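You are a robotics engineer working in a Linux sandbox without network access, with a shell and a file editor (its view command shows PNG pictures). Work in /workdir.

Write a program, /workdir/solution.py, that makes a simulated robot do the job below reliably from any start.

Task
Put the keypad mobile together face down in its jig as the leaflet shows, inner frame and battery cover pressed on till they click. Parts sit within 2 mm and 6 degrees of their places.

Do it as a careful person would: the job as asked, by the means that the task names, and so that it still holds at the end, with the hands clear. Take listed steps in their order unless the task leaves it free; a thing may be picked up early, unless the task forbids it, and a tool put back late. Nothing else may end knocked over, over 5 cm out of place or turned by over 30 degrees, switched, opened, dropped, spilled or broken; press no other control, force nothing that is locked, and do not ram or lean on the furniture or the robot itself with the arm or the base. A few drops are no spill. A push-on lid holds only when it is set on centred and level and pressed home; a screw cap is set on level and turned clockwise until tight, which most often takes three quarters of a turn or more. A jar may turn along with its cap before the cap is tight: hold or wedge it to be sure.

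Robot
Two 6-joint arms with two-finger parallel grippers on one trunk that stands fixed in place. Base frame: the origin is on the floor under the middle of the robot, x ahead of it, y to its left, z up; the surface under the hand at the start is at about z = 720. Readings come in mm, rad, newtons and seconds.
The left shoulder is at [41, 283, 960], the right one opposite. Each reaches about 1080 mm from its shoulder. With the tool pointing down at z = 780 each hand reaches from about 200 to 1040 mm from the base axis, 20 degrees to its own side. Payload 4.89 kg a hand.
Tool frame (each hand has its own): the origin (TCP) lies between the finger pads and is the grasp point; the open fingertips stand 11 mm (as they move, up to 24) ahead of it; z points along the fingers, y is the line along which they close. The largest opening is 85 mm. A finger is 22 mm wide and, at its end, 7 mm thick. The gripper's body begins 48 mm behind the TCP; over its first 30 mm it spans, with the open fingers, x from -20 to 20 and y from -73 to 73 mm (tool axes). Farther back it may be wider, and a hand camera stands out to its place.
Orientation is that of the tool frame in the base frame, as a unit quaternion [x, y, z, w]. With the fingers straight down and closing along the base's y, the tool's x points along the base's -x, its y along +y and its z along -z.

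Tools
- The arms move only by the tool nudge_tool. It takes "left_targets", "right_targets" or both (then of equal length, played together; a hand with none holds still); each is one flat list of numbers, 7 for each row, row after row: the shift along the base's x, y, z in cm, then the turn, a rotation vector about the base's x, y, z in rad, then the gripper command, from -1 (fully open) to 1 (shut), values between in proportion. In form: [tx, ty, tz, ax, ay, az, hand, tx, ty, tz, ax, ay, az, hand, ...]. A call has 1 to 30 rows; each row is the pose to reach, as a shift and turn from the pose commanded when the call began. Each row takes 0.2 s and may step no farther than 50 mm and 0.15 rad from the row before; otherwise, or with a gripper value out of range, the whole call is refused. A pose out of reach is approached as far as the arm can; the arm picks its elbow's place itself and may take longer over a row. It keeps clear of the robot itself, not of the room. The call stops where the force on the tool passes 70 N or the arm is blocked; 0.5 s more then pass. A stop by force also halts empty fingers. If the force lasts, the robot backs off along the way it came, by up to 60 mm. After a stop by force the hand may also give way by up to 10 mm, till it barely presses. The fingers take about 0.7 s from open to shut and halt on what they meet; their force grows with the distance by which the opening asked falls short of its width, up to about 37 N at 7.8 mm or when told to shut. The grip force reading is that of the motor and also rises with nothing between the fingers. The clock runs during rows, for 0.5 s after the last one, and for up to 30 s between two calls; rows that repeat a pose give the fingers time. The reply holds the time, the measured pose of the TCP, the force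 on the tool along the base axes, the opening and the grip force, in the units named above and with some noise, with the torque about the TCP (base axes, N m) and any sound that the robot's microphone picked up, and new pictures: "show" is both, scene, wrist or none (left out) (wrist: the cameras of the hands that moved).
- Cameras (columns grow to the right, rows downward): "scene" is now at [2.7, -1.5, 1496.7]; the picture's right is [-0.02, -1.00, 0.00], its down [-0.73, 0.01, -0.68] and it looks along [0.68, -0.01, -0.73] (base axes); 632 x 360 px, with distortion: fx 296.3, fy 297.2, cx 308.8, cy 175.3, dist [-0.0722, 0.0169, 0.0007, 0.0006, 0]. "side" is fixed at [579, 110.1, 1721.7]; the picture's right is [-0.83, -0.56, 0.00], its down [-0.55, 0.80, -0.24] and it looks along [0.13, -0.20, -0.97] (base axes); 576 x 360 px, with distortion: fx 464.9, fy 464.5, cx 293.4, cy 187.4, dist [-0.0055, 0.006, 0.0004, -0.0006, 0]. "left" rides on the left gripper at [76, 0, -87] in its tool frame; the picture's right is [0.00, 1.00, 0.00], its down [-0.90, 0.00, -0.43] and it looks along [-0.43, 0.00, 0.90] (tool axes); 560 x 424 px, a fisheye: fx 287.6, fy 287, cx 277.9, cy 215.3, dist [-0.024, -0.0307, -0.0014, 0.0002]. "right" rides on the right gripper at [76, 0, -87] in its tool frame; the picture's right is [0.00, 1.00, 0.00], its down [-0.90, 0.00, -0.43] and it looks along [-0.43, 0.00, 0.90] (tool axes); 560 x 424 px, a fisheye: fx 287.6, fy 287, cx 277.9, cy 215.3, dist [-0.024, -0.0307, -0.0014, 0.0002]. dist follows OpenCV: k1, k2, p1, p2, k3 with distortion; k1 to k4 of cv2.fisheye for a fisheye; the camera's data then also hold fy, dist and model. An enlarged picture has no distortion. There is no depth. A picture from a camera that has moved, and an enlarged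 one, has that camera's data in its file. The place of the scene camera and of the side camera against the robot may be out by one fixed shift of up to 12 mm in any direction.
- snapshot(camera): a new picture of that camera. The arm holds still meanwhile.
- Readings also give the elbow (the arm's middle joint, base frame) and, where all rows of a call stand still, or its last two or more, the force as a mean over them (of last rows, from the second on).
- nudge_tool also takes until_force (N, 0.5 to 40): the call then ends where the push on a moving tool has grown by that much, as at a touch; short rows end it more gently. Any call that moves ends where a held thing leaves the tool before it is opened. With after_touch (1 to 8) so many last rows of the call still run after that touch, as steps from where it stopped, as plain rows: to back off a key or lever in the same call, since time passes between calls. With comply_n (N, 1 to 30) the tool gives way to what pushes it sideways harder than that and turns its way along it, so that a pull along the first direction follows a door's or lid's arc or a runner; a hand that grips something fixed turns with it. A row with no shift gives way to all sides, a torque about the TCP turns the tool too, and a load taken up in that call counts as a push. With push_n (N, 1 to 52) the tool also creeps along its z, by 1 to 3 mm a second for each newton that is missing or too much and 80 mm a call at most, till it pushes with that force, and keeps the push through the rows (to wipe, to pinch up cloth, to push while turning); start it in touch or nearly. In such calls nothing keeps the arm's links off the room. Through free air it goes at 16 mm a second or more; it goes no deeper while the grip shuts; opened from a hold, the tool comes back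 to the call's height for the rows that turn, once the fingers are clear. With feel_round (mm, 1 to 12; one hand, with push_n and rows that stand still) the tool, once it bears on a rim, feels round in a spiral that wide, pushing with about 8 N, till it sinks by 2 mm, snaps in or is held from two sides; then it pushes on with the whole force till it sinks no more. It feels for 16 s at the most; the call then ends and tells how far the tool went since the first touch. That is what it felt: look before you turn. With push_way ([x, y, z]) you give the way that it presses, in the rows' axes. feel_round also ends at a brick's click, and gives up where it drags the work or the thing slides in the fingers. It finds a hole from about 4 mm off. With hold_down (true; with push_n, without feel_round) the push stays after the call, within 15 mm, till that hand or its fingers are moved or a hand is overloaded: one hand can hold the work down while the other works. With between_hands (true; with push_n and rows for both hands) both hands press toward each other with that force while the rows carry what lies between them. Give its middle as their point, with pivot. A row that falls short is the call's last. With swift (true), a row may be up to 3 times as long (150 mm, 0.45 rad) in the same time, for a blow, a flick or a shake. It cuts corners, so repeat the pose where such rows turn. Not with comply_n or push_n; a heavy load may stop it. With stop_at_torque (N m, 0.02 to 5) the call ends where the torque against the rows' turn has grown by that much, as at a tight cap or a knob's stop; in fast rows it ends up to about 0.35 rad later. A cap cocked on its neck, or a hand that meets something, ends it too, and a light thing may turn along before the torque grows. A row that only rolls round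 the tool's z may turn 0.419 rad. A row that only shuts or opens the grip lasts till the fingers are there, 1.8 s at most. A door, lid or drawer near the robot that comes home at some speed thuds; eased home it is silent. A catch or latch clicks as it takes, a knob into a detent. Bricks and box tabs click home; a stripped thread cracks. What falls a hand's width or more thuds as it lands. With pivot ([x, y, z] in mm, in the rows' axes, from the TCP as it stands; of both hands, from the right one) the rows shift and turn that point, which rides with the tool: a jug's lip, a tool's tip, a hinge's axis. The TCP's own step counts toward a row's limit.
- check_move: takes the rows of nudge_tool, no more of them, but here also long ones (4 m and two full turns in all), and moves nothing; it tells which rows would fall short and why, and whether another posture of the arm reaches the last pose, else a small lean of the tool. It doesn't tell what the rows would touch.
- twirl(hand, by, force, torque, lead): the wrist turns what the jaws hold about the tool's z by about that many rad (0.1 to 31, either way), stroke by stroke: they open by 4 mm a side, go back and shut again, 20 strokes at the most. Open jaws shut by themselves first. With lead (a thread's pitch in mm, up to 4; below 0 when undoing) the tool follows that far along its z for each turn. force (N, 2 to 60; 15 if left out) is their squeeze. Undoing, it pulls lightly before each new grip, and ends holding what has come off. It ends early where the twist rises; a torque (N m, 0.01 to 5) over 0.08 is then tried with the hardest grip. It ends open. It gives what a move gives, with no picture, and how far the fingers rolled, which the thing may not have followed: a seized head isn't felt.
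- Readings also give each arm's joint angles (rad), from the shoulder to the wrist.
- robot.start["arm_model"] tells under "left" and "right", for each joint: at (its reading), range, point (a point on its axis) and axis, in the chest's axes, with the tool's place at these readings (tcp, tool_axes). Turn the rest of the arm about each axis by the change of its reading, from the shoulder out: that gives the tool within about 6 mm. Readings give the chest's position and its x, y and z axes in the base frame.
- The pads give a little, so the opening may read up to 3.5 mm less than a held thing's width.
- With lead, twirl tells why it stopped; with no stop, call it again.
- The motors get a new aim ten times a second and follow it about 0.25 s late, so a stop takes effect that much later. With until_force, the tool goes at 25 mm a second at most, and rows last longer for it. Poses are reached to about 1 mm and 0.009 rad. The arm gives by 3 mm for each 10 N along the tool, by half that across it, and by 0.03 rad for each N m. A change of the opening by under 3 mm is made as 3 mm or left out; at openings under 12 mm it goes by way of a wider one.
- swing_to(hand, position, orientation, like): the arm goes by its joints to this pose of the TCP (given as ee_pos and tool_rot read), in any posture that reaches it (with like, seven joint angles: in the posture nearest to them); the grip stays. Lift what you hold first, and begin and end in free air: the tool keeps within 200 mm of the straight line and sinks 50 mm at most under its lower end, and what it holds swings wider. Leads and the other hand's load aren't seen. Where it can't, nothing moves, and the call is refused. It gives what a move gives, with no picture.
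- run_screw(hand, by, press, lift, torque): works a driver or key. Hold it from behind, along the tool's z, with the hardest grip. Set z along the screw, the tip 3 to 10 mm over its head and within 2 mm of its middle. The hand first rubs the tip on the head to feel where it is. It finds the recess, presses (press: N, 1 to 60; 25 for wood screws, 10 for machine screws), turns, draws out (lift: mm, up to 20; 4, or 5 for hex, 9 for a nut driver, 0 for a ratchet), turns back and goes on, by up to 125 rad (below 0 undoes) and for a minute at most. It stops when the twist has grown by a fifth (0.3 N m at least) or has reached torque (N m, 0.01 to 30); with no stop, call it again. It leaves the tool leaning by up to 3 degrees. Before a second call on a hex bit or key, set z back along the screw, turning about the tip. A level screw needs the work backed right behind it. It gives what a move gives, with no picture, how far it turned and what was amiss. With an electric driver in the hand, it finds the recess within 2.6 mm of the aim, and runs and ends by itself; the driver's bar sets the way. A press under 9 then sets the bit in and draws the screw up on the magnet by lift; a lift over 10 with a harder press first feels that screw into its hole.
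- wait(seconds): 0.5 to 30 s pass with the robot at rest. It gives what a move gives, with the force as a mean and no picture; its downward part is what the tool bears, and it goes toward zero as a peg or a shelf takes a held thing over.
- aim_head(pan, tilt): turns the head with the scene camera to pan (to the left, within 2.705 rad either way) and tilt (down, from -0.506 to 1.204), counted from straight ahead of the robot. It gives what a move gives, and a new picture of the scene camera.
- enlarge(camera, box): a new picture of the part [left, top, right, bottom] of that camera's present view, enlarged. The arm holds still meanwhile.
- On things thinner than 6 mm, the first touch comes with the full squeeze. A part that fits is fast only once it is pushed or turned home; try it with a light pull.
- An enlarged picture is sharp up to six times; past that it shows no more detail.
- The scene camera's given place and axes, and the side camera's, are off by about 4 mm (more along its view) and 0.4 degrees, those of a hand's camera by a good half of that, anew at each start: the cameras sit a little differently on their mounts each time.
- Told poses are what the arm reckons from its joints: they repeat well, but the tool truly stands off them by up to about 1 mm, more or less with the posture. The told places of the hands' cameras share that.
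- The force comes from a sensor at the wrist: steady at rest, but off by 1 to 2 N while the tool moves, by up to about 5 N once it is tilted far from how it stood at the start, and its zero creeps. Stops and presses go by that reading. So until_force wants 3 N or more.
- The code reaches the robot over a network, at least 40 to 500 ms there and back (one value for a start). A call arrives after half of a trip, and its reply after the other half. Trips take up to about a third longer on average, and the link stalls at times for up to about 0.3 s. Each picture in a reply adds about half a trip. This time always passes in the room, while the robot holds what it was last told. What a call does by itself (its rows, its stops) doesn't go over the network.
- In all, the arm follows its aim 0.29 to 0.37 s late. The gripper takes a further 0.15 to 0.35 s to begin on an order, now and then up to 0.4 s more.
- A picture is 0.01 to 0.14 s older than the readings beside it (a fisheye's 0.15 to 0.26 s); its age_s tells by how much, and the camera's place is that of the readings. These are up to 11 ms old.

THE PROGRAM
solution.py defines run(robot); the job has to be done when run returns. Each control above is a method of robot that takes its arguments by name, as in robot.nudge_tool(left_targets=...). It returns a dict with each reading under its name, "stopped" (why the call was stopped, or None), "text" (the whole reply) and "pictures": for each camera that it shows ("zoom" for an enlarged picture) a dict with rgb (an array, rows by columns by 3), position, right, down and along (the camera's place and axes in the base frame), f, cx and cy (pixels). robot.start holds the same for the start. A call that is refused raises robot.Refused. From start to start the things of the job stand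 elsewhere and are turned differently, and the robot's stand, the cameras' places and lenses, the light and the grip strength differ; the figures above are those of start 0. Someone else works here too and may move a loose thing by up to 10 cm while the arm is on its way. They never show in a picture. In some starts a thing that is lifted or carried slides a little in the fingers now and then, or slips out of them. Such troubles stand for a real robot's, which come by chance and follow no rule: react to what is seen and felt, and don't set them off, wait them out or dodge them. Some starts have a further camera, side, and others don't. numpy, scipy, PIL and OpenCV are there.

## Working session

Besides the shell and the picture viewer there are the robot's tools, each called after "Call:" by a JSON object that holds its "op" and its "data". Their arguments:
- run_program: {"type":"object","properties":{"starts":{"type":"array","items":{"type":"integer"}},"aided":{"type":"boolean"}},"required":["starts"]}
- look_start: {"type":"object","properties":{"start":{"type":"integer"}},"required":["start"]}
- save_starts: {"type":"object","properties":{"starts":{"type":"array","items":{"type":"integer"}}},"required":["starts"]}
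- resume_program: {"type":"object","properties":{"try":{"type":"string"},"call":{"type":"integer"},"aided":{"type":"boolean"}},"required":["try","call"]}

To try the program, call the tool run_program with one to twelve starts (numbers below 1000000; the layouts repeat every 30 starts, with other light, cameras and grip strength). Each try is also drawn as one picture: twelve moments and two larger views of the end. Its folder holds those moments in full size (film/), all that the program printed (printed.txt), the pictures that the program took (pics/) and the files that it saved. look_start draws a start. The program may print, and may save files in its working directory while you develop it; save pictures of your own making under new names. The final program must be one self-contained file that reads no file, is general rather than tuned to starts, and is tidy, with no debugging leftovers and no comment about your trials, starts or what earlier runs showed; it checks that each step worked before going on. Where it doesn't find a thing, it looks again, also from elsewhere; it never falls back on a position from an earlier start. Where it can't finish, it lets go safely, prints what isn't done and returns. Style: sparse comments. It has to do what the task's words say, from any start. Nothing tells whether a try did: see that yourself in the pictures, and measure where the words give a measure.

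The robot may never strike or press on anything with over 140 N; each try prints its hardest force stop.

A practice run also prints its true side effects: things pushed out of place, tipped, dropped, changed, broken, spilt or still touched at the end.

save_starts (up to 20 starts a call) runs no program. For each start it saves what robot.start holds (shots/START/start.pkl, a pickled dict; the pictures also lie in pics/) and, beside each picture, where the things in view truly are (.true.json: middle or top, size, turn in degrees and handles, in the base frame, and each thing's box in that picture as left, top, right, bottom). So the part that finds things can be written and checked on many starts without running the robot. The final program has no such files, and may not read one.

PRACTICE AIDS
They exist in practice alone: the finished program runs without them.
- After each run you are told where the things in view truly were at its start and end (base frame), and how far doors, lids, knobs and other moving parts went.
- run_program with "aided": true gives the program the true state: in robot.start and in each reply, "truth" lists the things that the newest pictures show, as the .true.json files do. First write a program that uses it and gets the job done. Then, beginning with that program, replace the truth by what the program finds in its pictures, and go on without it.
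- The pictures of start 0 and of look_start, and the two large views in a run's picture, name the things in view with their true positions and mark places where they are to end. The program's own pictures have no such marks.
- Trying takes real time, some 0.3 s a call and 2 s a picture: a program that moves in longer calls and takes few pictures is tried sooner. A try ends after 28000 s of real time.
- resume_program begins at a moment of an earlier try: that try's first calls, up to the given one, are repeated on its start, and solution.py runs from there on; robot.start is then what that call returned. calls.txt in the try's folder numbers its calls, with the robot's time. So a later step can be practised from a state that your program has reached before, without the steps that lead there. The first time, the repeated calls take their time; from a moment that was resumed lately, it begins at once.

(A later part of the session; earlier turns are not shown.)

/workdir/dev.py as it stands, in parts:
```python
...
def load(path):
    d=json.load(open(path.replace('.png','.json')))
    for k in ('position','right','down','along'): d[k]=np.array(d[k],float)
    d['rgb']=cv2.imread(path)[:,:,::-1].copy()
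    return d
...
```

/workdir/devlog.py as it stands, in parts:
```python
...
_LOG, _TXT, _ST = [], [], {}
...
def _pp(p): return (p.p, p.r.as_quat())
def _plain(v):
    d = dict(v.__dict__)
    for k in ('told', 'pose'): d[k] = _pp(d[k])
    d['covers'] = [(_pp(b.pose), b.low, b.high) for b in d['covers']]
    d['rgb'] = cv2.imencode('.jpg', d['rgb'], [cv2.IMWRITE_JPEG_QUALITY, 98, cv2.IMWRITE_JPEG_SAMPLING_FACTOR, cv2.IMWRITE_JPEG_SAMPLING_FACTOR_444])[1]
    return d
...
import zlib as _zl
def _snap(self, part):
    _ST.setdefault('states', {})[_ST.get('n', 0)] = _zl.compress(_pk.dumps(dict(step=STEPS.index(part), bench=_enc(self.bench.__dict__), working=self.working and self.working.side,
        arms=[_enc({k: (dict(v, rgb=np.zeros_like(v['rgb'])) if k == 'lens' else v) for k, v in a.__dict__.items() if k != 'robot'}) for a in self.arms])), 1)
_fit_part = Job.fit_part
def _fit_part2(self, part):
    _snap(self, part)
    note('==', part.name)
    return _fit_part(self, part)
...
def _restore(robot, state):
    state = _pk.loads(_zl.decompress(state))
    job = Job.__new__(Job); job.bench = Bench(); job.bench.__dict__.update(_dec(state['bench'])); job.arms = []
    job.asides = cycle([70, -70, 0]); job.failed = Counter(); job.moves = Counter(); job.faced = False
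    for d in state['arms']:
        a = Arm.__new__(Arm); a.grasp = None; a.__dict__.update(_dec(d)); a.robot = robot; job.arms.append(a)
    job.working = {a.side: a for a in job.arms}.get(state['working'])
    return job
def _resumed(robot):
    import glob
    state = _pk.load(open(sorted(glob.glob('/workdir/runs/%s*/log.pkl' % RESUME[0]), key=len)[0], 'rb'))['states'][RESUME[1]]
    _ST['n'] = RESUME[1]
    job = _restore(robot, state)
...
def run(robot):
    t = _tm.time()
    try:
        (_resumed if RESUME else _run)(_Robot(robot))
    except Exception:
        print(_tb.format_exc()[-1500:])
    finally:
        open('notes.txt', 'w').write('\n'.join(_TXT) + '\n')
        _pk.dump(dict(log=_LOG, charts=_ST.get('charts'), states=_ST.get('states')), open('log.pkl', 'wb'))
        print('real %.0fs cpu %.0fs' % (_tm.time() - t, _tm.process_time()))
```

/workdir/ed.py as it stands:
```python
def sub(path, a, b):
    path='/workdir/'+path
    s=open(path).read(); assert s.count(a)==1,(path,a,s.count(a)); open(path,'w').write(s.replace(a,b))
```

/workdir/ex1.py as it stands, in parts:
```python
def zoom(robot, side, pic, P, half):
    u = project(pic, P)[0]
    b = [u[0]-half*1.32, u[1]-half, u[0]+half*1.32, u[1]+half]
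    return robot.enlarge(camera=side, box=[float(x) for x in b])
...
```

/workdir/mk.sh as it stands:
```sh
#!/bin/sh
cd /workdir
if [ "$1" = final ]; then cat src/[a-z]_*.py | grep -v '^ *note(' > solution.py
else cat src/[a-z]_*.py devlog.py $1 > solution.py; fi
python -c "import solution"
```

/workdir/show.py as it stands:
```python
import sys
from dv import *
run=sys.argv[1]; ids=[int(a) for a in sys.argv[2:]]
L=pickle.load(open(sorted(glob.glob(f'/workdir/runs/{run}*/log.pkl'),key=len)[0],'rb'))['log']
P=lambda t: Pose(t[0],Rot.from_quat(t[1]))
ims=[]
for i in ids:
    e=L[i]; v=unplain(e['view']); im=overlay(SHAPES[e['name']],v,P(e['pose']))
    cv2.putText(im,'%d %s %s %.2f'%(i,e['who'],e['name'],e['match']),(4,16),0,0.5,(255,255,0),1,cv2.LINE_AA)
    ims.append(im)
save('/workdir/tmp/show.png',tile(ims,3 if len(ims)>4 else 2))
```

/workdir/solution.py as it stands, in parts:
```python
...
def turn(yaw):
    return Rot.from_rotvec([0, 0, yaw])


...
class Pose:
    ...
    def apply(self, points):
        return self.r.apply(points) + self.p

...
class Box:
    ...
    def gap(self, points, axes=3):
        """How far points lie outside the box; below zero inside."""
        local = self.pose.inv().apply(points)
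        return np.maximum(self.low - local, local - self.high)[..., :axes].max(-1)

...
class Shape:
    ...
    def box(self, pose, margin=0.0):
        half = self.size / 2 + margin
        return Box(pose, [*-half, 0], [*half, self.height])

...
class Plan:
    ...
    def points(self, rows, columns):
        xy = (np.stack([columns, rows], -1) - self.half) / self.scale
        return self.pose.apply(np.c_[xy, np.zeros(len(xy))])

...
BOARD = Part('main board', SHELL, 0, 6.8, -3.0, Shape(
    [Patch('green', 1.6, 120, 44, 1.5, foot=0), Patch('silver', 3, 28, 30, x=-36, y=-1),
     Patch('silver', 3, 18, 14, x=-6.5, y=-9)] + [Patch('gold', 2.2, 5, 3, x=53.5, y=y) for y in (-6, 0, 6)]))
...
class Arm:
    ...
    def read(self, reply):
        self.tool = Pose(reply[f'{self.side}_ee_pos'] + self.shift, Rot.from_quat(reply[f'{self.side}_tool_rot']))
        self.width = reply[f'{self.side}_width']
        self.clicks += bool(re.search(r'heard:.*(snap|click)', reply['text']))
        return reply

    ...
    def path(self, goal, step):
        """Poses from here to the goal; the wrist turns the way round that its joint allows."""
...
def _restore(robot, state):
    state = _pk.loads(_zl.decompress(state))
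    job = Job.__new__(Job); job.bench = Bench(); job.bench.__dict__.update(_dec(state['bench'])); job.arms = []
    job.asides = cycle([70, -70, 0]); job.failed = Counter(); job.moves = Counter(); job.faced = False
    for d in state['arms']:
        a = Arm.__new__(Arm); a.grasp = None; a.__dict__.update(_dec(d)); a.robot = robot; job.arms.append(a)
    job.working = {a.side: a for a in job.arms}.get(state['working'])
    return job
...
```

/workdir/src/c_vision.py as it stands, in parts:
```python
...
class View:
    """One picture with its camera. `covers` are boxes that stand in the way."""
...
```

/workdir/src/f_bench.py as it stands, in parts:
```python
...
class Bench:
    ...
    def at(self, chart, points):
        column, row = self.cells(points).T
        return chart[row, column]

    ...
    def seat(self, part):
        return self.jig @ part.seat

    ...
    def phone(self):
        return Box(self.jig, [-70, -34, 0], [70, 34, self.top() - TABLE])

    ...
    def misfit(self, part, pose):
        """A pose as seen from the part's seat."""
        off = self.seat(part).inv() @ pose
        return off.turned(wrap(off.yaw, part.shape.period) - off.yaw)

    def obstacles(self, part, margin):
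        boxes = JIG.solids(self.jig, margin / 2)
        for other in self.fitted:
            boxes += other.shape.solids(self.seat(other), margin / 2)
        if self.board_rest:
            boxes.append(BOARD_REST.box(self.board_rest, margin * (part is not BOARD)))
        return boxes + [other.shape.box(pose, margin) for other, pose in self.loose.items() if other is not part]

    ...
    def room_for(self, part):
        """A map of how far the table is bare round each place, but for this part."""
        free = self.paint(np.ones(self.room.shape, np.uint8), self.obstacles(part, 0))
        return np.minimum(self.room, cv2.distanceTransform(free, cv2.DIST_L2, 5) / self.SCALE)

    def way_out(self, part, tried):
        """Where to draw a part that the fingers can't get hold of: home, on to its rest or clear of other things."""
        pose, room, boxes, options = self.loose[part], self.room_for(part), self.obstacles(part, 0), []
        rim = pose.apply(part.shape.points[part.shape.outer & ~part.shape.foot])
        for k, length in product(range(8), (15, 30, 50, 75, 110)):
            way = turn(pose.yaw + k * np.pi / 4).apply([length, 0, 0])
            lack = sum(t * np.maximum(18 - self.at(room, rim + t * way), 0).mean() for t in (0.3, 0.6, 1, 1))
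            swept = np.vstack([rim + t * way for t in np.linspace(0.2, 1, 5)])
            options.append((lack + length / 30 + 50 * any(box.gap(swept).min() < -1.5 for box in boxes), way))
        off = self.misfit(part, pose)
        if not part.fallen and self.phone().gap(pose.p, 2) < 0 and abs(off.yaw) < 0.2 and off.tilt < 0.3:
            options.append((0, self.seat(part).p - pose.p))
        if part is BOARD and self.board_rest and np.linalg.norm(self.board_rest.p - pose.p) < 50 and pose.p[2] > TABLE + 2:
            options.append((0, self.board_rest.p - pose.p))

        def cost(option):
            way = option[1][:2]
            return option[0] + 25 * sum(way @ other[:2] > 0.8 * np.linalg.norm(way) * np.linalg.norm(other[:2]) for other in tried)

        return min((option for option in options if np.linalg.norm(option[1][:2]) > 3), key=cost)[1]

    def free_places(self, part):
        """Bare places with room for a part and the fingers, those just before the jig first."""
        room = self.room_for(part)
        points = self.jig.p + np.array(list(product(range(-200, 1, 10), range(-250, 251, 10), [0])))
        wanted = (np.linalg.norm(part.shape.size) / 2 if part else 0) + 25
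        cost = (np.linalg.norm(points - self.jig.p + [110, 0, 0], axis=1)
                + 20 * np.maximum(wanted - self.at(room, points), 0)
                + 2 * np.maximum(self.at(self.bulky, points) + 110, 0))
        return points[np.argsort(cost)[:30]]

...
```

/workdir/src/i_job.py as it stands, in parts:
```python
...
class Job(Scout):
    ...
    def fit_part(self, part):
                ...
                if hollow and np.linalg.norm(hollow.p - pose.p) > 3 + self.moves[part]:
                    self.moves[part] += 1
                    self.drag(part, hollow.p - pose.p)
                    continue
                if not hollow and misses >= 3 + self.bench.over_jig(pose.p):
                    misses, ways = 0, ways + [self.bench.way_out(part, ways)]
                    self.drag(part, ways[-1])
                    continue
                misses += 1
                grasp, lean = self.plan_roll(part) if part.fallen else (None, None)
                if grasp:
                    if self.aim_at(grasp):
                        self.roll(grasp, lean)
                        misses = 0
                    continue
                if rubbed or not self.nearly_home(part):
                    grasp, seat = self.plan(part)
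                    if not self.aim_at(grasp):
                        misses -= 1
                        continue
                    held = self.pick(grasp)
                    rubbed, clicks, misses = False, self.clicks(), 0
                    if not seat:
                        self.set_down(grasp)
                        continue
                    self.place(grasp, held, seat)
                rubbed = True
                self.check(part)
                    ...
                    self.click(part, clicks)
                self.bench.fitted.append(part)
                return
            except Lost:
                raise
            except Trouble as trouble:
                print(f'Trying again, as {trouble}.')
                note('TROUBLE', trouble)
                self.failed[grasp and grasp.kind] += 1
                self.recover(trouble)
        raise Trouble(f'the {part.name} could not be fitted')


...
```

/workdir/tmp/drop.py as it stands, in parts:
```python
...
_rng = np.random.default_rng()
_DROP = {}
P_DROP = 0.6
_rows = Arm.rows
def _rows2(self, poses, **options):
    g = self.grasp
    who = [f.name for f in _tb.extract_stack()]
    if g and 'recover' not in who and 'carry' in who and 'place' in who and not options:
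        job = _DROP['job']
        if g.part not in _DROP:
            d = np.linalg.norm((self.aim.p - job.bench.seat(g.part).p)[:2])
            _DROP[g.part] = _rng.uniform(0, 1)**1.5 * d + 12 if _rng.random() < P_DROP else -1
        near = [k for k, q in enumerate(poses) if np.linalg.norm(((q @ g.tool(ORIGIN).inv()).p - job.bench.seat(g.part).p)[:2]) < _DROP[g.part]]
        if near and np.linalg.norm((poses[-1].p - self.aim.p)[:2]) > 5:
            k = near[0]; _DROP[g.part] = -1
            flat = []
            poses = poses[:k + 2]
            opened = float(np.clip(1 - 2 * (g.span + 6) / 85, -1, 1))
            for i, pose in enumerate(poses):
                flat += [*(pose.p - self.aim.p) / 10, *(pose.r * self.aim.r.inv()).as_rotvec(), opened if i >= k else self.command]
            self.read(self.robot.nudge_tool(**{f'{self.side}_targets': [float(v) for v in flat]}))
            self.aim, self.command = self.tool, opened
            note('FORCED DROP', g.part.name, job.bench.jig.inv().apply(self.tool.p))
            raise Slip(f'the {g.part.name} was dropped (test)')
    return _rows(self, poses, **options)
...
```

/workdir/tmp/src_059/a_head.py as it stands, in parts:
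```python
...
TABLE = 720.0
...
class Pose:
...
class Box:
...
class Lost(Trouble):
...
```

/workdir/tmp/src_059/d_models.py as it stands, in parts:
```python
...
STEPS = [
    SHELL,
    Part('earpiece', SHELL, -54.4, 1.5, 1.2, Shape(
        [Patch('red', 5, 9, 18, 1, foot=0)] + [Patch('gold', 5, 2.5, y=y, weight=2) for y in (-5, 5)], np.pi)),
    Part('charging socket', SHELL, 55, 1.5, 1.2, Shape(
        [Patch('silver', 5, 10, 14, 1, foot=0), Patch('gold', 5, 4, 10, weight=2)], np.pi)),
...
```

```bash
cd /workdir; python - <<'E'
from ed import sub
sub('src/i_job.py','''                misses += 1
                grasp, lean = self.plan_roll''','''                grasp, lean = self.plan_roll''')
sub('src/i_job.py','''                        misses -= 1
''','')
sub('src/i_job.py','''                self.failed[grasp and grasp.kind] += 1
''','''                misses += 1
                self.failed[grasp and grasp.kind] += 1
''')
sub('devlog.py',"working=self.working and self.working.side,","working=self.working and self.working.side, earlier=_earlier(self),")
sub('devlog.py',"def _snap(self, part):","""def _earlier(job):
    if job.earlier and _ST.get('in_part'):
        arm, views, known = job.earlier
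        return arm.side, [_plain(v) for v in views], [(_pp(b.pose), b.low, b.high) for b in known]
def _unplain(d):
    v = View.__new__(View); v.__dict__.update(d); v.rgb = cv2.imdecode(v.rgb, 1)
    P = lambda t: Pose(t[0], Rot.from_quat(t[1]))
    v.told = P(d['told']); v.pose = P(d['pose']); v.covers = [Box(P(a), b, c) for a, b, c in d['covers']]
    return v
_remember = Job.remember_jig
def _remember2(self):
    if not _ST.pop('keep', False): _remember(self)
    _ST['in_part'] = True
Job.remember_jig = _remember2
_changes = Job.changes
def _changes2(self):
    out = _changes(self)
    _ST.setdefault('changes', []).append((_ST.get('n'), [_plain(c.view) for c in out], [cv2.imencode('.png', (c.map * 255).astype(np.uint8))[1] for c in out]))
    return out
Job.changes = _changes2
def _snap(self, part):""")
sub('devlog.py',"""def _fit_part2(self, part):
    _snap(self, part)""","""def _fit_part2(self, part):
    _ST['in_part'] = False
    _snap(self, part)""")
sub('devlog.py',"""    job.working = {a.side: a for a in job.arms}.get(state['working'])
""","""    job.working = {a.side: a for a in job.arms}.get(state['working'])
    job.earlier = None
    if state.get('earlier'):
        side, views, known = state['earlier']; _ST['keep'] = True
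        job.earlier = {a.side: a for a in job.arms}[side], [_unplain(v) for v in views], [Box(Pose(a[0], Rot.from_quat(a[1])), b, c) for a, b, c in known]
""")
sub('devlog.py',"states=_ST.get('states'))","states=_ST.get('states'), changes=_ST.get('changes'))")
E
echo "RESUME=('059_start65',367,6)" > tmp/r.py; ./mk.sh tmp/r.py
```

```text
(no output)
```

Call:
{"op": "resume_program", "data": {"try": "059_start65", "call": 367}}

```text
start 65: the program ran to its end; ended at 1725 s after 329 calls; force stops 0; side effects: none; picture: runs/061_start65/film.png
truly, at the start (base frame, mm): blue front shell middle [752.0, -8.0, 725.0], turned -93.0 degrees; red earpiece middle [610.0, -65.0, 722.0], turned 10.0 degrees; silver charging socket middle [624.0, 132.0, 722.0], turned -29.0 degrees; white display middle [586.0, -2.0, 722.0], turned -76.0 degrees; grey keypad middle [916.0, 95.0, 723.0], turned -156.0 degrees; green main board middle [935.0, -24.0, 730.0], turned -68.0 degrees; yellow torch lamp middle [880.0, -187.0, 723.0], turned 54.0 degrees; black phone camera middle [844.0, -224.0, 723.0], turned -79.0 degrees; gold vibration motor middle [994.0, -118.0, 723.0], turned 80.0 degrees; orange ringer middle [632.0, -123.0, 723.0], turned 177.0 degrees; keypad mobile battery middle [815.0, -338.0, 723.0], turned 37.0 degrees; grey inner frame middle [686.0, -258.0, 725.0], turned 34.0 degrees; blue battery cover middle [675.0, 90.0, 724.0], turned -90.0 degrees; brown mailer right inner wall middle [722.0, 317.0, 721.0], turned to 0.0 degrees (shut 90.0, open 0.0); brown mailer right wall top middle [722.0, 349.0, 721.0], turned to 0.0 degrees (shut 90.0, open 0.0); return label middle [873.0, 255.0, 795.0], turned -90.0 degrees
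truly, at the end (base frame, mm): blue front shell middle [839.0, -80.0, 741.0], turned -90.0 degrees; red earpiece middle [839.0, -26.0, 740.0], turned -90.0 degrees; silver charging socket middle [840.0, -135.0, 740.0], turned 90.0 degrees; white display middle [840.0, -55.0, 740.0], turned -90.0 degrees; grey keypad middle [839.0, -103.0, 740.0], turned -90.0 degrees; green main board middle [898.0, -31.0, 727.0], turned -83.0 degrees; yellow torch lamp middle [880.0, -187.0, 723.0], turned 54.0 degrees; black phone camera middle [844.0, -224.0, 723.0], turned -79.0 degrees; gold vibration motor middle [994.0, -118.0, 723.0], turned 80.0 degrees; orange ringer middle [632.0, -123.0, 723.0], turned 177.0 degrees; keypad mobile battery middle [815.0, -338.0, 723.0], turned 37.0 degrees; grey inner frame middle [686.0, -258.0, 725.0], turned 34.0 degrees; blue battery cover middle [676.0, 90.0, 724.0], turned -90.0 degrees; brown mailer front wall middle [636.0, 510.0, 721.0], turned to 0.0 degrees (shut 90.0, open 0.0); brown mailer left front ear middle [637.0, 630.0, 721.0], turned to -0.0 degrees (shut 90.0, open 0.0); brown mailer right front ear middle [637.0, 390.0, 721.0], turned to -0.0 degrees (shut 90.0, open 0.0)
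truly, parts that move: brown mailer right inner wall turns from 90 (shut) to 0 (open) degrees: 0 at the start, 0 to 0 on the way, 0 at the end; brown mailer right wall top turns from 90 (shut) to 0 (open) degrees: 0 at the start, 0 to 0 on the way, 0 at the end; brown mailer right front ear turns from 90 (shut) to 0 (open) degrees: -0 at the start, -0 to -0 on the way, -0 at the end; brown mailer front wall turns from 90 (shut) to 0 (open) degrees: 0 at the start, 0 to 0 on the way, 0 at the end; brown mailer left front ear turns from 90 (shut) to 0 (open) degrees: -0 at the start, -0 to -0 on the way, -0 at the end
Trying again, as the fingers are held up beside the main board.
Trying again, as the fingers are held up beside the main board.
Trying again, as the fingers are held up beside the main board.
Trying again, as the fingers are held up beside the main board.
Trying again, as the fingers are held up beside the main board.
Trying again, as the fingers are held up beside the main board.
Trying again, as the main board slipped out of the fingers.
Trying again, as the fingers are held up beside the main board.
Trying again, as the fingers are held up beside the main board.
Trying again, as the fingers are held up beside the main board.
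Trying again, as the fingers are held up beside the main board.
Trying again, as the fingers are held up beside the main board.
Trying again, as the fingers are held up beside the main board.
Trying again, as the fingers are held up beside the main board.
Trying again, as the fingers are held up beside the main board.
Trying again, as the fingers are held up beside the main board.
Trying again, as the fingers are held up beside the main board.
Trying again, as the fingers are held up beside the main board.
Stopped, as the main board could not be fitted. Not fitted: main board
real 1501s cpu 162s
```

```bash
cd /workdir; grep -v "spot#\|guide" runs/061_start65/notes.txt | cut -c1-170 | head -70
```

```text
[367] == main board
[375] -- find main board
[381] silhouette main board [932.84 -12.35 807.7 ] y-12.0 t45.7 -0.05
[392] examined main board 0 [905.15 -44.86 727.77] y-71.3 t21.8 0.83 changed -0.13 like 0.67 0.63 marks 0.93 0.86 True
[392] FOUND main board 0 [905.15 -44.86 727.77] y-71.3 t21.8 1.83
[392] plan 191.75 left True q 2 lean 36.00 shift 15.00 skew 0.00
[400] TROUBLE the fingers are held up beside the main board
[400] plan 196.91 left True q 0 lean -40.00 shift 0.00 skew 0.00
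[407] TROUBLE the fingers are held up beside the main board
[407] plan 203.80 left True q 2 lean 36.00 shift 15.00 skew 0.00
[414] TROUBLE the fingers are held up beside the main board
[420] dragged [28.93 21.06 -0.  ] [ 25.21  19.24 -11.35] 724.46
[421] -- find main board
[429] silhouette main board [935.15  -9.96 728.57] y-65.8 t11.4 0.50
[436] examined main board 0 [924.98  -8.58 758.64] y-70.8 t21.0 0.17 changed 0.23 like 0.24 0.12 marks 0.06 0.04 False
[436] examined main board 0 [945.76 -28.74 721.76] y-71.6 t7.7 0.35 changed 0.12 like 0.13 0.09 marks 0.00 0.02 False
[436] examined main board 0 [956.51 -24.25 678.68] y118.8 t48.7 0.17 changed -0.03 like 0.12 0.16 marks 0.16 0.20 False
[447] examined main board 0 [905.39 -44.63 727.71] y-71.7 t21.5 0.91 changed -0.09 like 0.86 0.83 marks 0.98 0.96 True
[447] FOUND main board 0 [905.39 -44.63 727.71] y-71.7 t21.5 1.91
[447] plan 206.64 left True q 0 lean -40.00 shift 0.00 skew 0.00
[456] TROUBLE the fingers are held up beside the main board
[456] plan 210.85 left True q 2 lean 40.00 shift 0.00 skew 0.00
[464] TROUBLE the fingers are held up beside the main board
[464] plan 218.90 left True q 0 lean -40.00 shift 0.00 skew 0.00
[472] TROUBLE the fingers are held up beside the main board
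[479] dragged [28.94 20.57 -0.  ] [ 25.79  20.09 -15.69] 720.04
[480] -- find main board
[487] silhouette main board [915.77 -42.69 724.48] y-163.8 t2.8 0.63
[494] examined main board 0 [906.05 -44.34 724.65] y-73.2 t7.5 0.92 changed 0.30 like 0.85 0.87 marks 0.96 0.94 True
[494] FOUND main board 0 [906.05 -44.34 724.65] y-73.2 t7.5 1.92
[494] plan 149.32 left True q 2 lean 32.00 shift 0.00 skew 0.00
[507] gripped 43.50 h 0.51 floor 724.40
[509]   STOP stopped in row 2 (left hand): the held thing left the tool; the commanded pose is now the measured one
[509] TROUBLE the main board slipped out of the fingers
[512] -- find main board
[520] silhouette main board [913.84 -45.61 728.3 ] y91.3 t10.6 0.72
[527] examined main board 0 [904.91 -46.15 724.18] y-79.6 t12.4 0.93 changed 0.33 like 0.84 0.83 marks 0.98 0.96 True
[527] FOUND main board 0 [904.91 -46.15 724.18] y-79.6 t12.4 1.93
[527] plan 177.48 left True q 0 lean -38.00 shift 0.00 skew 0.00
[536] TROUBLE the fingers are held up beside the main board
[536] plan 183.70 left True q 2 lean 38.00 shift 0.00 skew 0.00
[544] TROUBLE the fingers are held up beside the main board
[552] dragged [-9.14 49.16  0.  ] [-8.51 38.32 -3.21] 725.77
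[553] -- find main board
[561] silhouette main board [906.68 -42.39 729.13] y99.8 t19.3 0.88
[568] examined main board 0 [897.8  -21.83 724.2 ] y-81.2 t13.2 0.94 changed 0.51 like 0.80 0.81 marks 0.99 1.00 True
[568] FOUND main board 0 [897.8  -21.83 724.2 ] y-81.2 t13.2 1.94
[568] plan 194.94 left True q 0 lean -36.00 shift 15.00 skew 0.00
[576] TROUBLE the fingers are held up beside the main board
[576] plan 199.38 left True q 2 lean 30.00 shift 15.00 skew 0.00
[584] TROUBLE the fingers are held up beside the main board
[584] plan 204.80 left True q 0 lean -30.00 shift -15.00 skew 0.00
[593] TROUBLE the fingers are held up beside the main board
[601] dragged [36.73 -1.82 -0.  ] [ 9.44 -1.34 -5.9 ] 723.95
[602] -- find main board
[610] silhouette main board [906.42 -42.83 730.11] y97.6 t19.9 0.89
[617] examined main board 0 [897.85 -22.35 724.35] y-81.5 t13.2 0.91 changed 0.50 like 0.80 0.81 marks 1.00 0.98 True
[617] FOUND main board 0 [897.85 -22.35 724.35] y-81.5 t13.2 1.91
[617] plan 205.10 right True q 0 lean 46.00 shift 15.00 skew -8.00
[624] TROUBLE the fingers are held up beside the main board
[624] plan 209.19 right True q 2 lean -46.00 shift -15.00 skew -8.00
[631] TROUBLE the fingers are held up beside the main board
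[631] plan 208.50 left True q 2 lean 30.00 shift 15.00 skew 0.00
[639] TROUBLE the fingers are held up beside the main board
[646] dragged [36.54 -1.52 -0.  ] [ 9.57 -0.46 -5.87] 723.90
[647] -- find main board
[655] silhouette main board [906.23 -42.41 730.4 ] y99.0 t23.7 0.89
[662] examined main board 0 [899.52 -21.76 724.95] y-81.1 t2.6 0.58 changed 0.63 like 0.69 0.76 marks 0.64 0.59 True
[662] examined main board 0 [898.03 -22.48 724.46] y-81.6 t13.2 0.93 changed 0.48 like 0.81 0.81 marks 1.00 0.98 True
[662] FOUND main board 0 [898.03 -22.48 724.46] y-81.6 t13.2 1.93
```

```bash
cd /workdir; grep "spot#.*locate" runs/061_start65/notes.txt | cut -c1-110 | awk 'NR%4==3 || NR%4==0' | head -20;  python - <<'E'
import glob
from PIL import Image
fs=sorted(glob.glob('/workdir/runs/061_start65/pics/*zoom.png'))
print(len(fs),[f[-14:] for f in fs[:30]])
E
```

```text
[392]   spot#6 locate main board [905.47 -44.98 726.62] y-71.4 t22.0 d [-1.95 -0.31  3.41] m 0.85
[392]   spot#7 locate main board [905.14 -43.22 725.4 ] y-71.3 t20.9 d [-2.29  1.45  2.19] m 0.82
[436]   spot#13 locate main board [927.09  -9.71 757.44] y-66.2 t8.4 d [ 1.77 -0.13  0.69] m 0.23
[436]   spot#14 locate main board [925.36  -8.19 757.12] y-70.4 t15.6 d [0.05 1.39 0.36] m 0.28
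[436]   spot#17 locate main board [945.89 -29.78 722.39] y-72.0 t3.7 d [-0.4  -0.15 -0.05] m 0.25
[436]   spot#18 locate main board [945.42 -28.89 722.6 ] y-71.9 t7.2 d [-0.87  0.73  0.16] m 0.43
[436]   spot#21 locate main board [953.68 -20.15 688.28] y118.3 t46.4 d [ 1.58  2.29 -0.91] m 0.16
[436]   spot#22 locate main board [950.48 -25.71 690.45] y-17.1 t43.5 d [-1.61 -3.27  1.26] m 0.18
[447]   spot#29 locate main board [905.38 -44.58 727.82] y-71.7 t21.6 d [-0.64 -0.95 -2.37] m 0.87
[447]   spot#30 locate main board [905.15 -44.75 728.18] y-71.8 t21.9 d [-0.87 -1.12 -2.01] m 0.94
[494]   spot#36 locate main board [906.28 -44.61 724.09] y-73.3 t7.3 d [ 0.32 -0.28 -0.47] m 0.90
[494]   spot#37 locate main board [905.71 -44.41 724.84] y-73.3 t7.7 d [-0.26 -0.07  0.28] m 0.90
[527]   spot#42 locate main board [904.81 -45.99 724.53] y-79.5 t12.5 d [-1.65 -0.14 -2.04] m 0.92
[527]   spot#43 locate main board [904.62 -46.44 724.96] y-79.6 t12.9 d [-1.85 -0.59 -1.61] m 0.94
[568]   spot#48 locate main board [899.26 -20.71 726.5 ] y-80.7 t2.8 d [-0.94  0.74 -0.01] m 0.44
[568]   spot#49 locate main board [899.81 -22.19 727.2 ] y-81.5 t8.3 d [-0.39 -0.74  0.69] m 0.44
[617]   spot#55 locate main board [899.15 -21.34 728.22] y-81.2 t3.7 d [-0.76  0.85  0.56] m 0.45
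[617]   spot#56 locate main board [900.15 -22.46 727.91] y-81.4 t9.8 d [ 0.24 -0.28  0.25] m 0.43
[662]   spot#62 locate main board [899.21 -20.72 728.48] y-80.8 t6.3 d [-0.72  1.35  0.38] m 0.48
[662]   spot#63 locate main board [899.97 -22.76 728.53] y-80.9 t10.7 d [ 0.04 -0.68  0.43] m 0.42
53 ['s/419_zoom.png', 's/422_zoom.png', 's/425_zoom.png', 's/428_zoom.png', 's/433_zoom.png', 's/436_zoom.png', 's/440_zoom.png', 's/447_zoom.png', 's/454_zoom.png', 's/462_zoom.png', 's/476_zoom.png', 's/479_zoom.png', 's/482_zoom.png', 's/487_zoom.png', 's/491_zoom.png', 's/495_zoom.png', 's/499_zoom.png', 's/504_zoom.png', 's/513_zoom.png', 's/522_zoom.png', 's/537_zoom.png', 's/541_zoom.png', 's/544_zoom.png', 's/548_zoom.png', 's/552_zoom.png', 's/562_zoom.png', 's/572_zoom.png', 's/575_zoom.png', 's/578_zoom.png', 's/582_zoom.png']
```

```bash
cd /workdir; python show.py 061_start65 6 7 36 37 55 56
```

```text
(no output)
```

View /workdir/tmp/show.png

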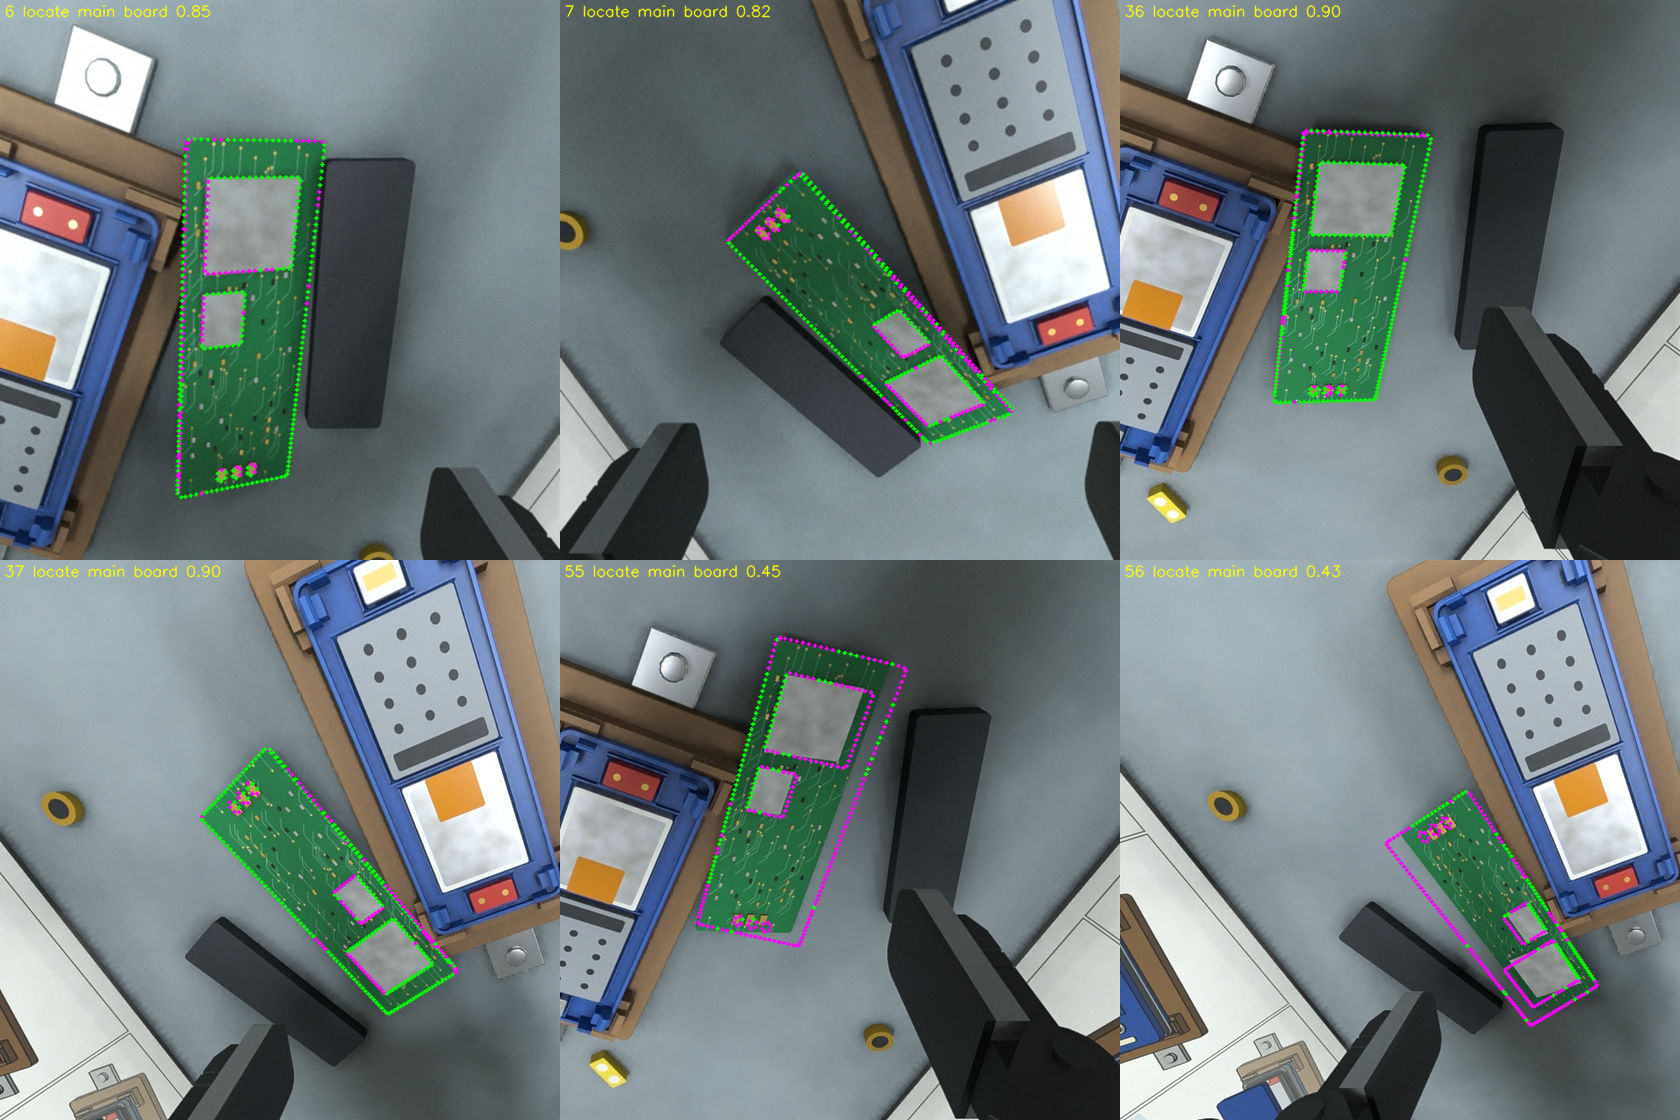

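```bash
cd /workdir; for r in 051 059; do for d in runs/${r}_start*; do echo -n "$(tail -1 $d/printed.txt) $(wc -l < $d/calls.txt); "; done; echo; done; tail -5 runs/061_start65/calls.txt | cut -c1-200; ls -l --time-style=full-iso runs/059_start6*/printed.txt | cut -c30-; uptime
```

```text
real 1879s cpu 112s 487; real 1819s cpu 118s 501; real 1917s cpu 132s 550; real 2662s cpu 217s 766; real 1397s cpu 106s 424; real 1466s cpu 170s 389; real 1711s cpu 112s 482; real 1830s cpu 125s 494; real 2118s cpu 145s 575; real 1937s cpu 115s 557; real 1754s cpu 122s 479; real 2314s cpu 137s 566; 
real 2080s cpu 214s 675; real 2125s cpu 250s 672; real 3458s cpu 567s 1151; real 2014s cpu 216s 697; real 2747s cpu 493s 862; real 2315s cpu 379s 708; real 2050s cpu 439s 505; real 2071s cpu 469s 442; real 3419s cpu 658s 1038; real 3535s cpu 652s 1216; 
692 1715.8 s nudge_tool
693 1717.2 s nudge_tool
694 1718.2 s nudge_tool
695 1719.5 s nudge_tool
696 1724.7 s nudge_tool
 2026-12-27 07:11:03.473023796 +0000 runs/059_start60/printed.txt
 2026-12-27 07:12:17.597026506 +0000 runs/059_start61/printed.txt
 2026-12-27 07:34:53.609076067 +0000 runs/059_start62/printed.txt
 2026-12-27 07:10:28.025022501 +0000 runs/059_start63/printed.txt
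 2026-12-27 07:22:39.001049217 +0000 runs/059_start64/printed.txt
 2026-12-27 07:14:59.109032409 +0000 runs/059_start65/printed.txt
 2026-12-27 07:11:28.133024698 +0000 runs/059_start66/printed.txt
 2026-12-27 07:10:57.137023565 +0000 runs/059_start67/printed.txt
 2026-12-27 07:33:25.341072841 +0000 runs/059_start68/printed.txt
 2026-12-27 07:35:48.501078073 +0000 runs/059_start69/printed.txt
 09:29:59 up 16:02,  0 users,  load average: 0.04, 0.13, 0.12
```

```bash
cd /workdir; python - <<'E'
from ed import sub
s=open('src/f_bench.py').read()
i=s.index('    def way_out('); j=s.index('    def free_places(')
s=s[:i]+'''    def way_out(self, part, tried):
        """Where to draw a part that the fingers can't get hold of: home, on to its rest or clear of other things."""
        pose, room, boxes = self.loose[part], self.room_for(part), self.obstacles(part, 0)
        edge = part.shape.outer & ~part.shape.foot
        rim, normals = pose.apply(part.shape.points[edge]), pose.r.apply(part.shape.normals[edge])
        ways = [turn(pose.yaw + k * np.pi / 4).apply([length, 0, 0]) for k in range(8) for length in (20, 40, 60, 85, 110, 135)]
        options = [(way, np.linalg.norm(way) / 30 + 2 * np.maximum(16 - self.at(room, rim + way), 0).mean()
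                    + 30 * np.mean(self.at(room, rim + way) < 1) + 30 * np.mean(self.at(self.room, rim + way / 2) < 1)) for way in ways]
        off = self.misfit(part, pose)
        if not part.fallen and self.phone().gap(pose.p, 2) < 0 and abs(off.yaw) < 0.2 and off.tilt < 0.3:
            options.append(((self.seat(part).p - pose.p) * [1, 1, 0], 0))
        if part is BOARD and self.board_rest and np.linalg.norm(self.board_rest.p - pose.p) < 50:
            options.append(((self.board_rest.p - pose.p) * [1, 1, 0], 0))

        def cost(option):
            ahead = option[0] / np.linalg.norm(option[0])
            swept = np.vstack([rim[normals @ ahead > 0.3] + t * option[0] for t in np.linspace(0.1, 1, 10)])
            return (option[1] + 100 * any(box.gap(swept).min() < -1.5 for box in boxes)
                    + 15 * sum(ahead @ way > 0.9 * np.linalg.norm(way) for way in tried))

        return min((option for option in options if np.linalg.norm(option[0]) > 3), key=cost)[0]

'''+s[j:]
open('src/f_bench.py','w').write(s)
E
cat > tmp/w1.py <<'E'
import sys; sys.path.insert(0,'/workdir')
import pickle, numpy as np, glob
import solution as S
from scipy.spatial.transform import Rotation as Rot
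def job_at(run,n):
    st=pickle.load(open(f'/workdir/runs/{run}/log.pkl','rb'))['states'][n]
    return S._restore(None,st)
job=job_at('059_start65',367); b=job.bench; print(b.board_rest.p,b.jig.p)
for p,yaw,roll in (([905.15,-44.86,727.77],-71.3,21.8),([905.15,-44.86,727.77],-71.3,-21.8),([897.8,-21.8,724.2],-81,13),([897.8,-21.8,724.2],-81,-13),([906,-44,724.6],-73,7)):
    b.loose[S.BOARD]=S.Pose(p,S.turn(np.radians(yaw))*Rot.from_rotvec([np.radians(roll),0,0]))
    ways=[]
    for _ in range(3): ways.append(b.way_out(S.BOARD,ways))
    print(p,roll,*ways)
job=job_at('059_start66',373); b=job.bench; print(b.jig.p)
b.loose[S.BOARD]=S.Pose([752.97,72.46,745.26],S.turn(np.radians(-90.6))); ways=[]
for _ in range(3): ways.append(b.way_out(S.BOARD,ways))
print(*ways)
E
./mk.sh; python tmp/w1.py
```

```text
[934. -24. 720.] [839.83 -80.22 720.  ]
[905.15, -44.86, 727.77] 21.8 [28.85 20.86 -0.  ] [  43.28 -127.87    0.  ] [ 59.81 121.03   0.  ]
[905.15, -44.86, 727.77] -21.8 [28.85 20.86 -0.  ] [  43.28 -127.87    0.  ] [ 59.81 121.03   0.  ]
[897.8, -21.8, 724.2] 13 [36.2 -2.2 -0. ] [64.66 88.99  0.  ] [-21.12 133.34   0.  ]
[897.8, -21.8, 724.2] -13 [36.2 -2.2 -0. ] [64.66 88.99  0.  ] [-21.12 133.34   0.  ]
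[906, -44, 724.6] 7 [28. 20. -0.] [  39.47 -129.1     0.  ] [ 63.38 119.2    0.  ]
[740.13  70.15 720.  ]
[-12.84  -2.31  -0.  ] [134.99  -1.41   0.  ] [-96.45 -94.45   0.  ]
```

```bash
cd /workdir; python - <<'E'
from ed import sub
sub('src/f_bench.py',"""        ways = [turn(pose.yaw""","""        rim[:, 2] = np.maximum(rim[:, 2], TABLE + 2)
        ways = [turn(pose.yaw""")
E
./mk.sh; python tmp/w1.py
```

```text
[934. -24. 720.] [839.83 -80.22 720.  ]
[905.15, -44.86, 727.77] 21.8 [28.85 20.86 -0.  ] [  43.28 -127.87    0.  ] [ 59.81 121.03   0.  ]
[905.15, -44.86, 727.77] -21.8 [  43.28 -127.87    0.  ] [-43.28 127.87   0.  ] [  43.28 -127.87    0.  ]
[897.8, -21.8, 724.2] 13 [36.2 -2.2 -0. ] [64.66 88.99  0.  ] [-21.12 133.34   0.  ]
[897.8, -21.8, 724.2] -13 [-21.12 133.34   0.  ] [  21.12 -133.34    0.  ] [-21.12 133.34   0.  ]
[906, -44, 724.6] 7 [28. 20. -0.] [  39.47 -129.1     0.  ] [ 63.38 119.2    0.  ]
[740.13  70.15 720.  ]
[-12.84  -2.31  -0.  ] [134.99  -1.41   0.  ] [-96.45 -94.45   0.  ]
```

```bash
cd /workdir; python - <<'E'
from ed import sub
sub('tmp/drop.py',"P_DROP = 0.6\n","_WHICH = [STEPS[k] for k in _rng.permutation(len(STEPS))[:5]]\n")
sub('tmp/drop.py',"_rng.uniform(0, 1)**1.5 * d + 12 if _rng.random() < P_DROP else -1","_rng.uniform(12, min(d, 125) if _rng.random() < 0.85 else d) if g.part in _WHICH else -1")
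sub('tmp/drop.py',"""    g = self.grasp
""","""    g = self.grasp
    if _ST.get('n', 0) > 930 and not g and not _DROP.get('out'):
        _DROP['out'] = True
        raise Lost('the test is over')
""")
E
./mk.sh tmp/drop.py
```

```text
(no output)
```

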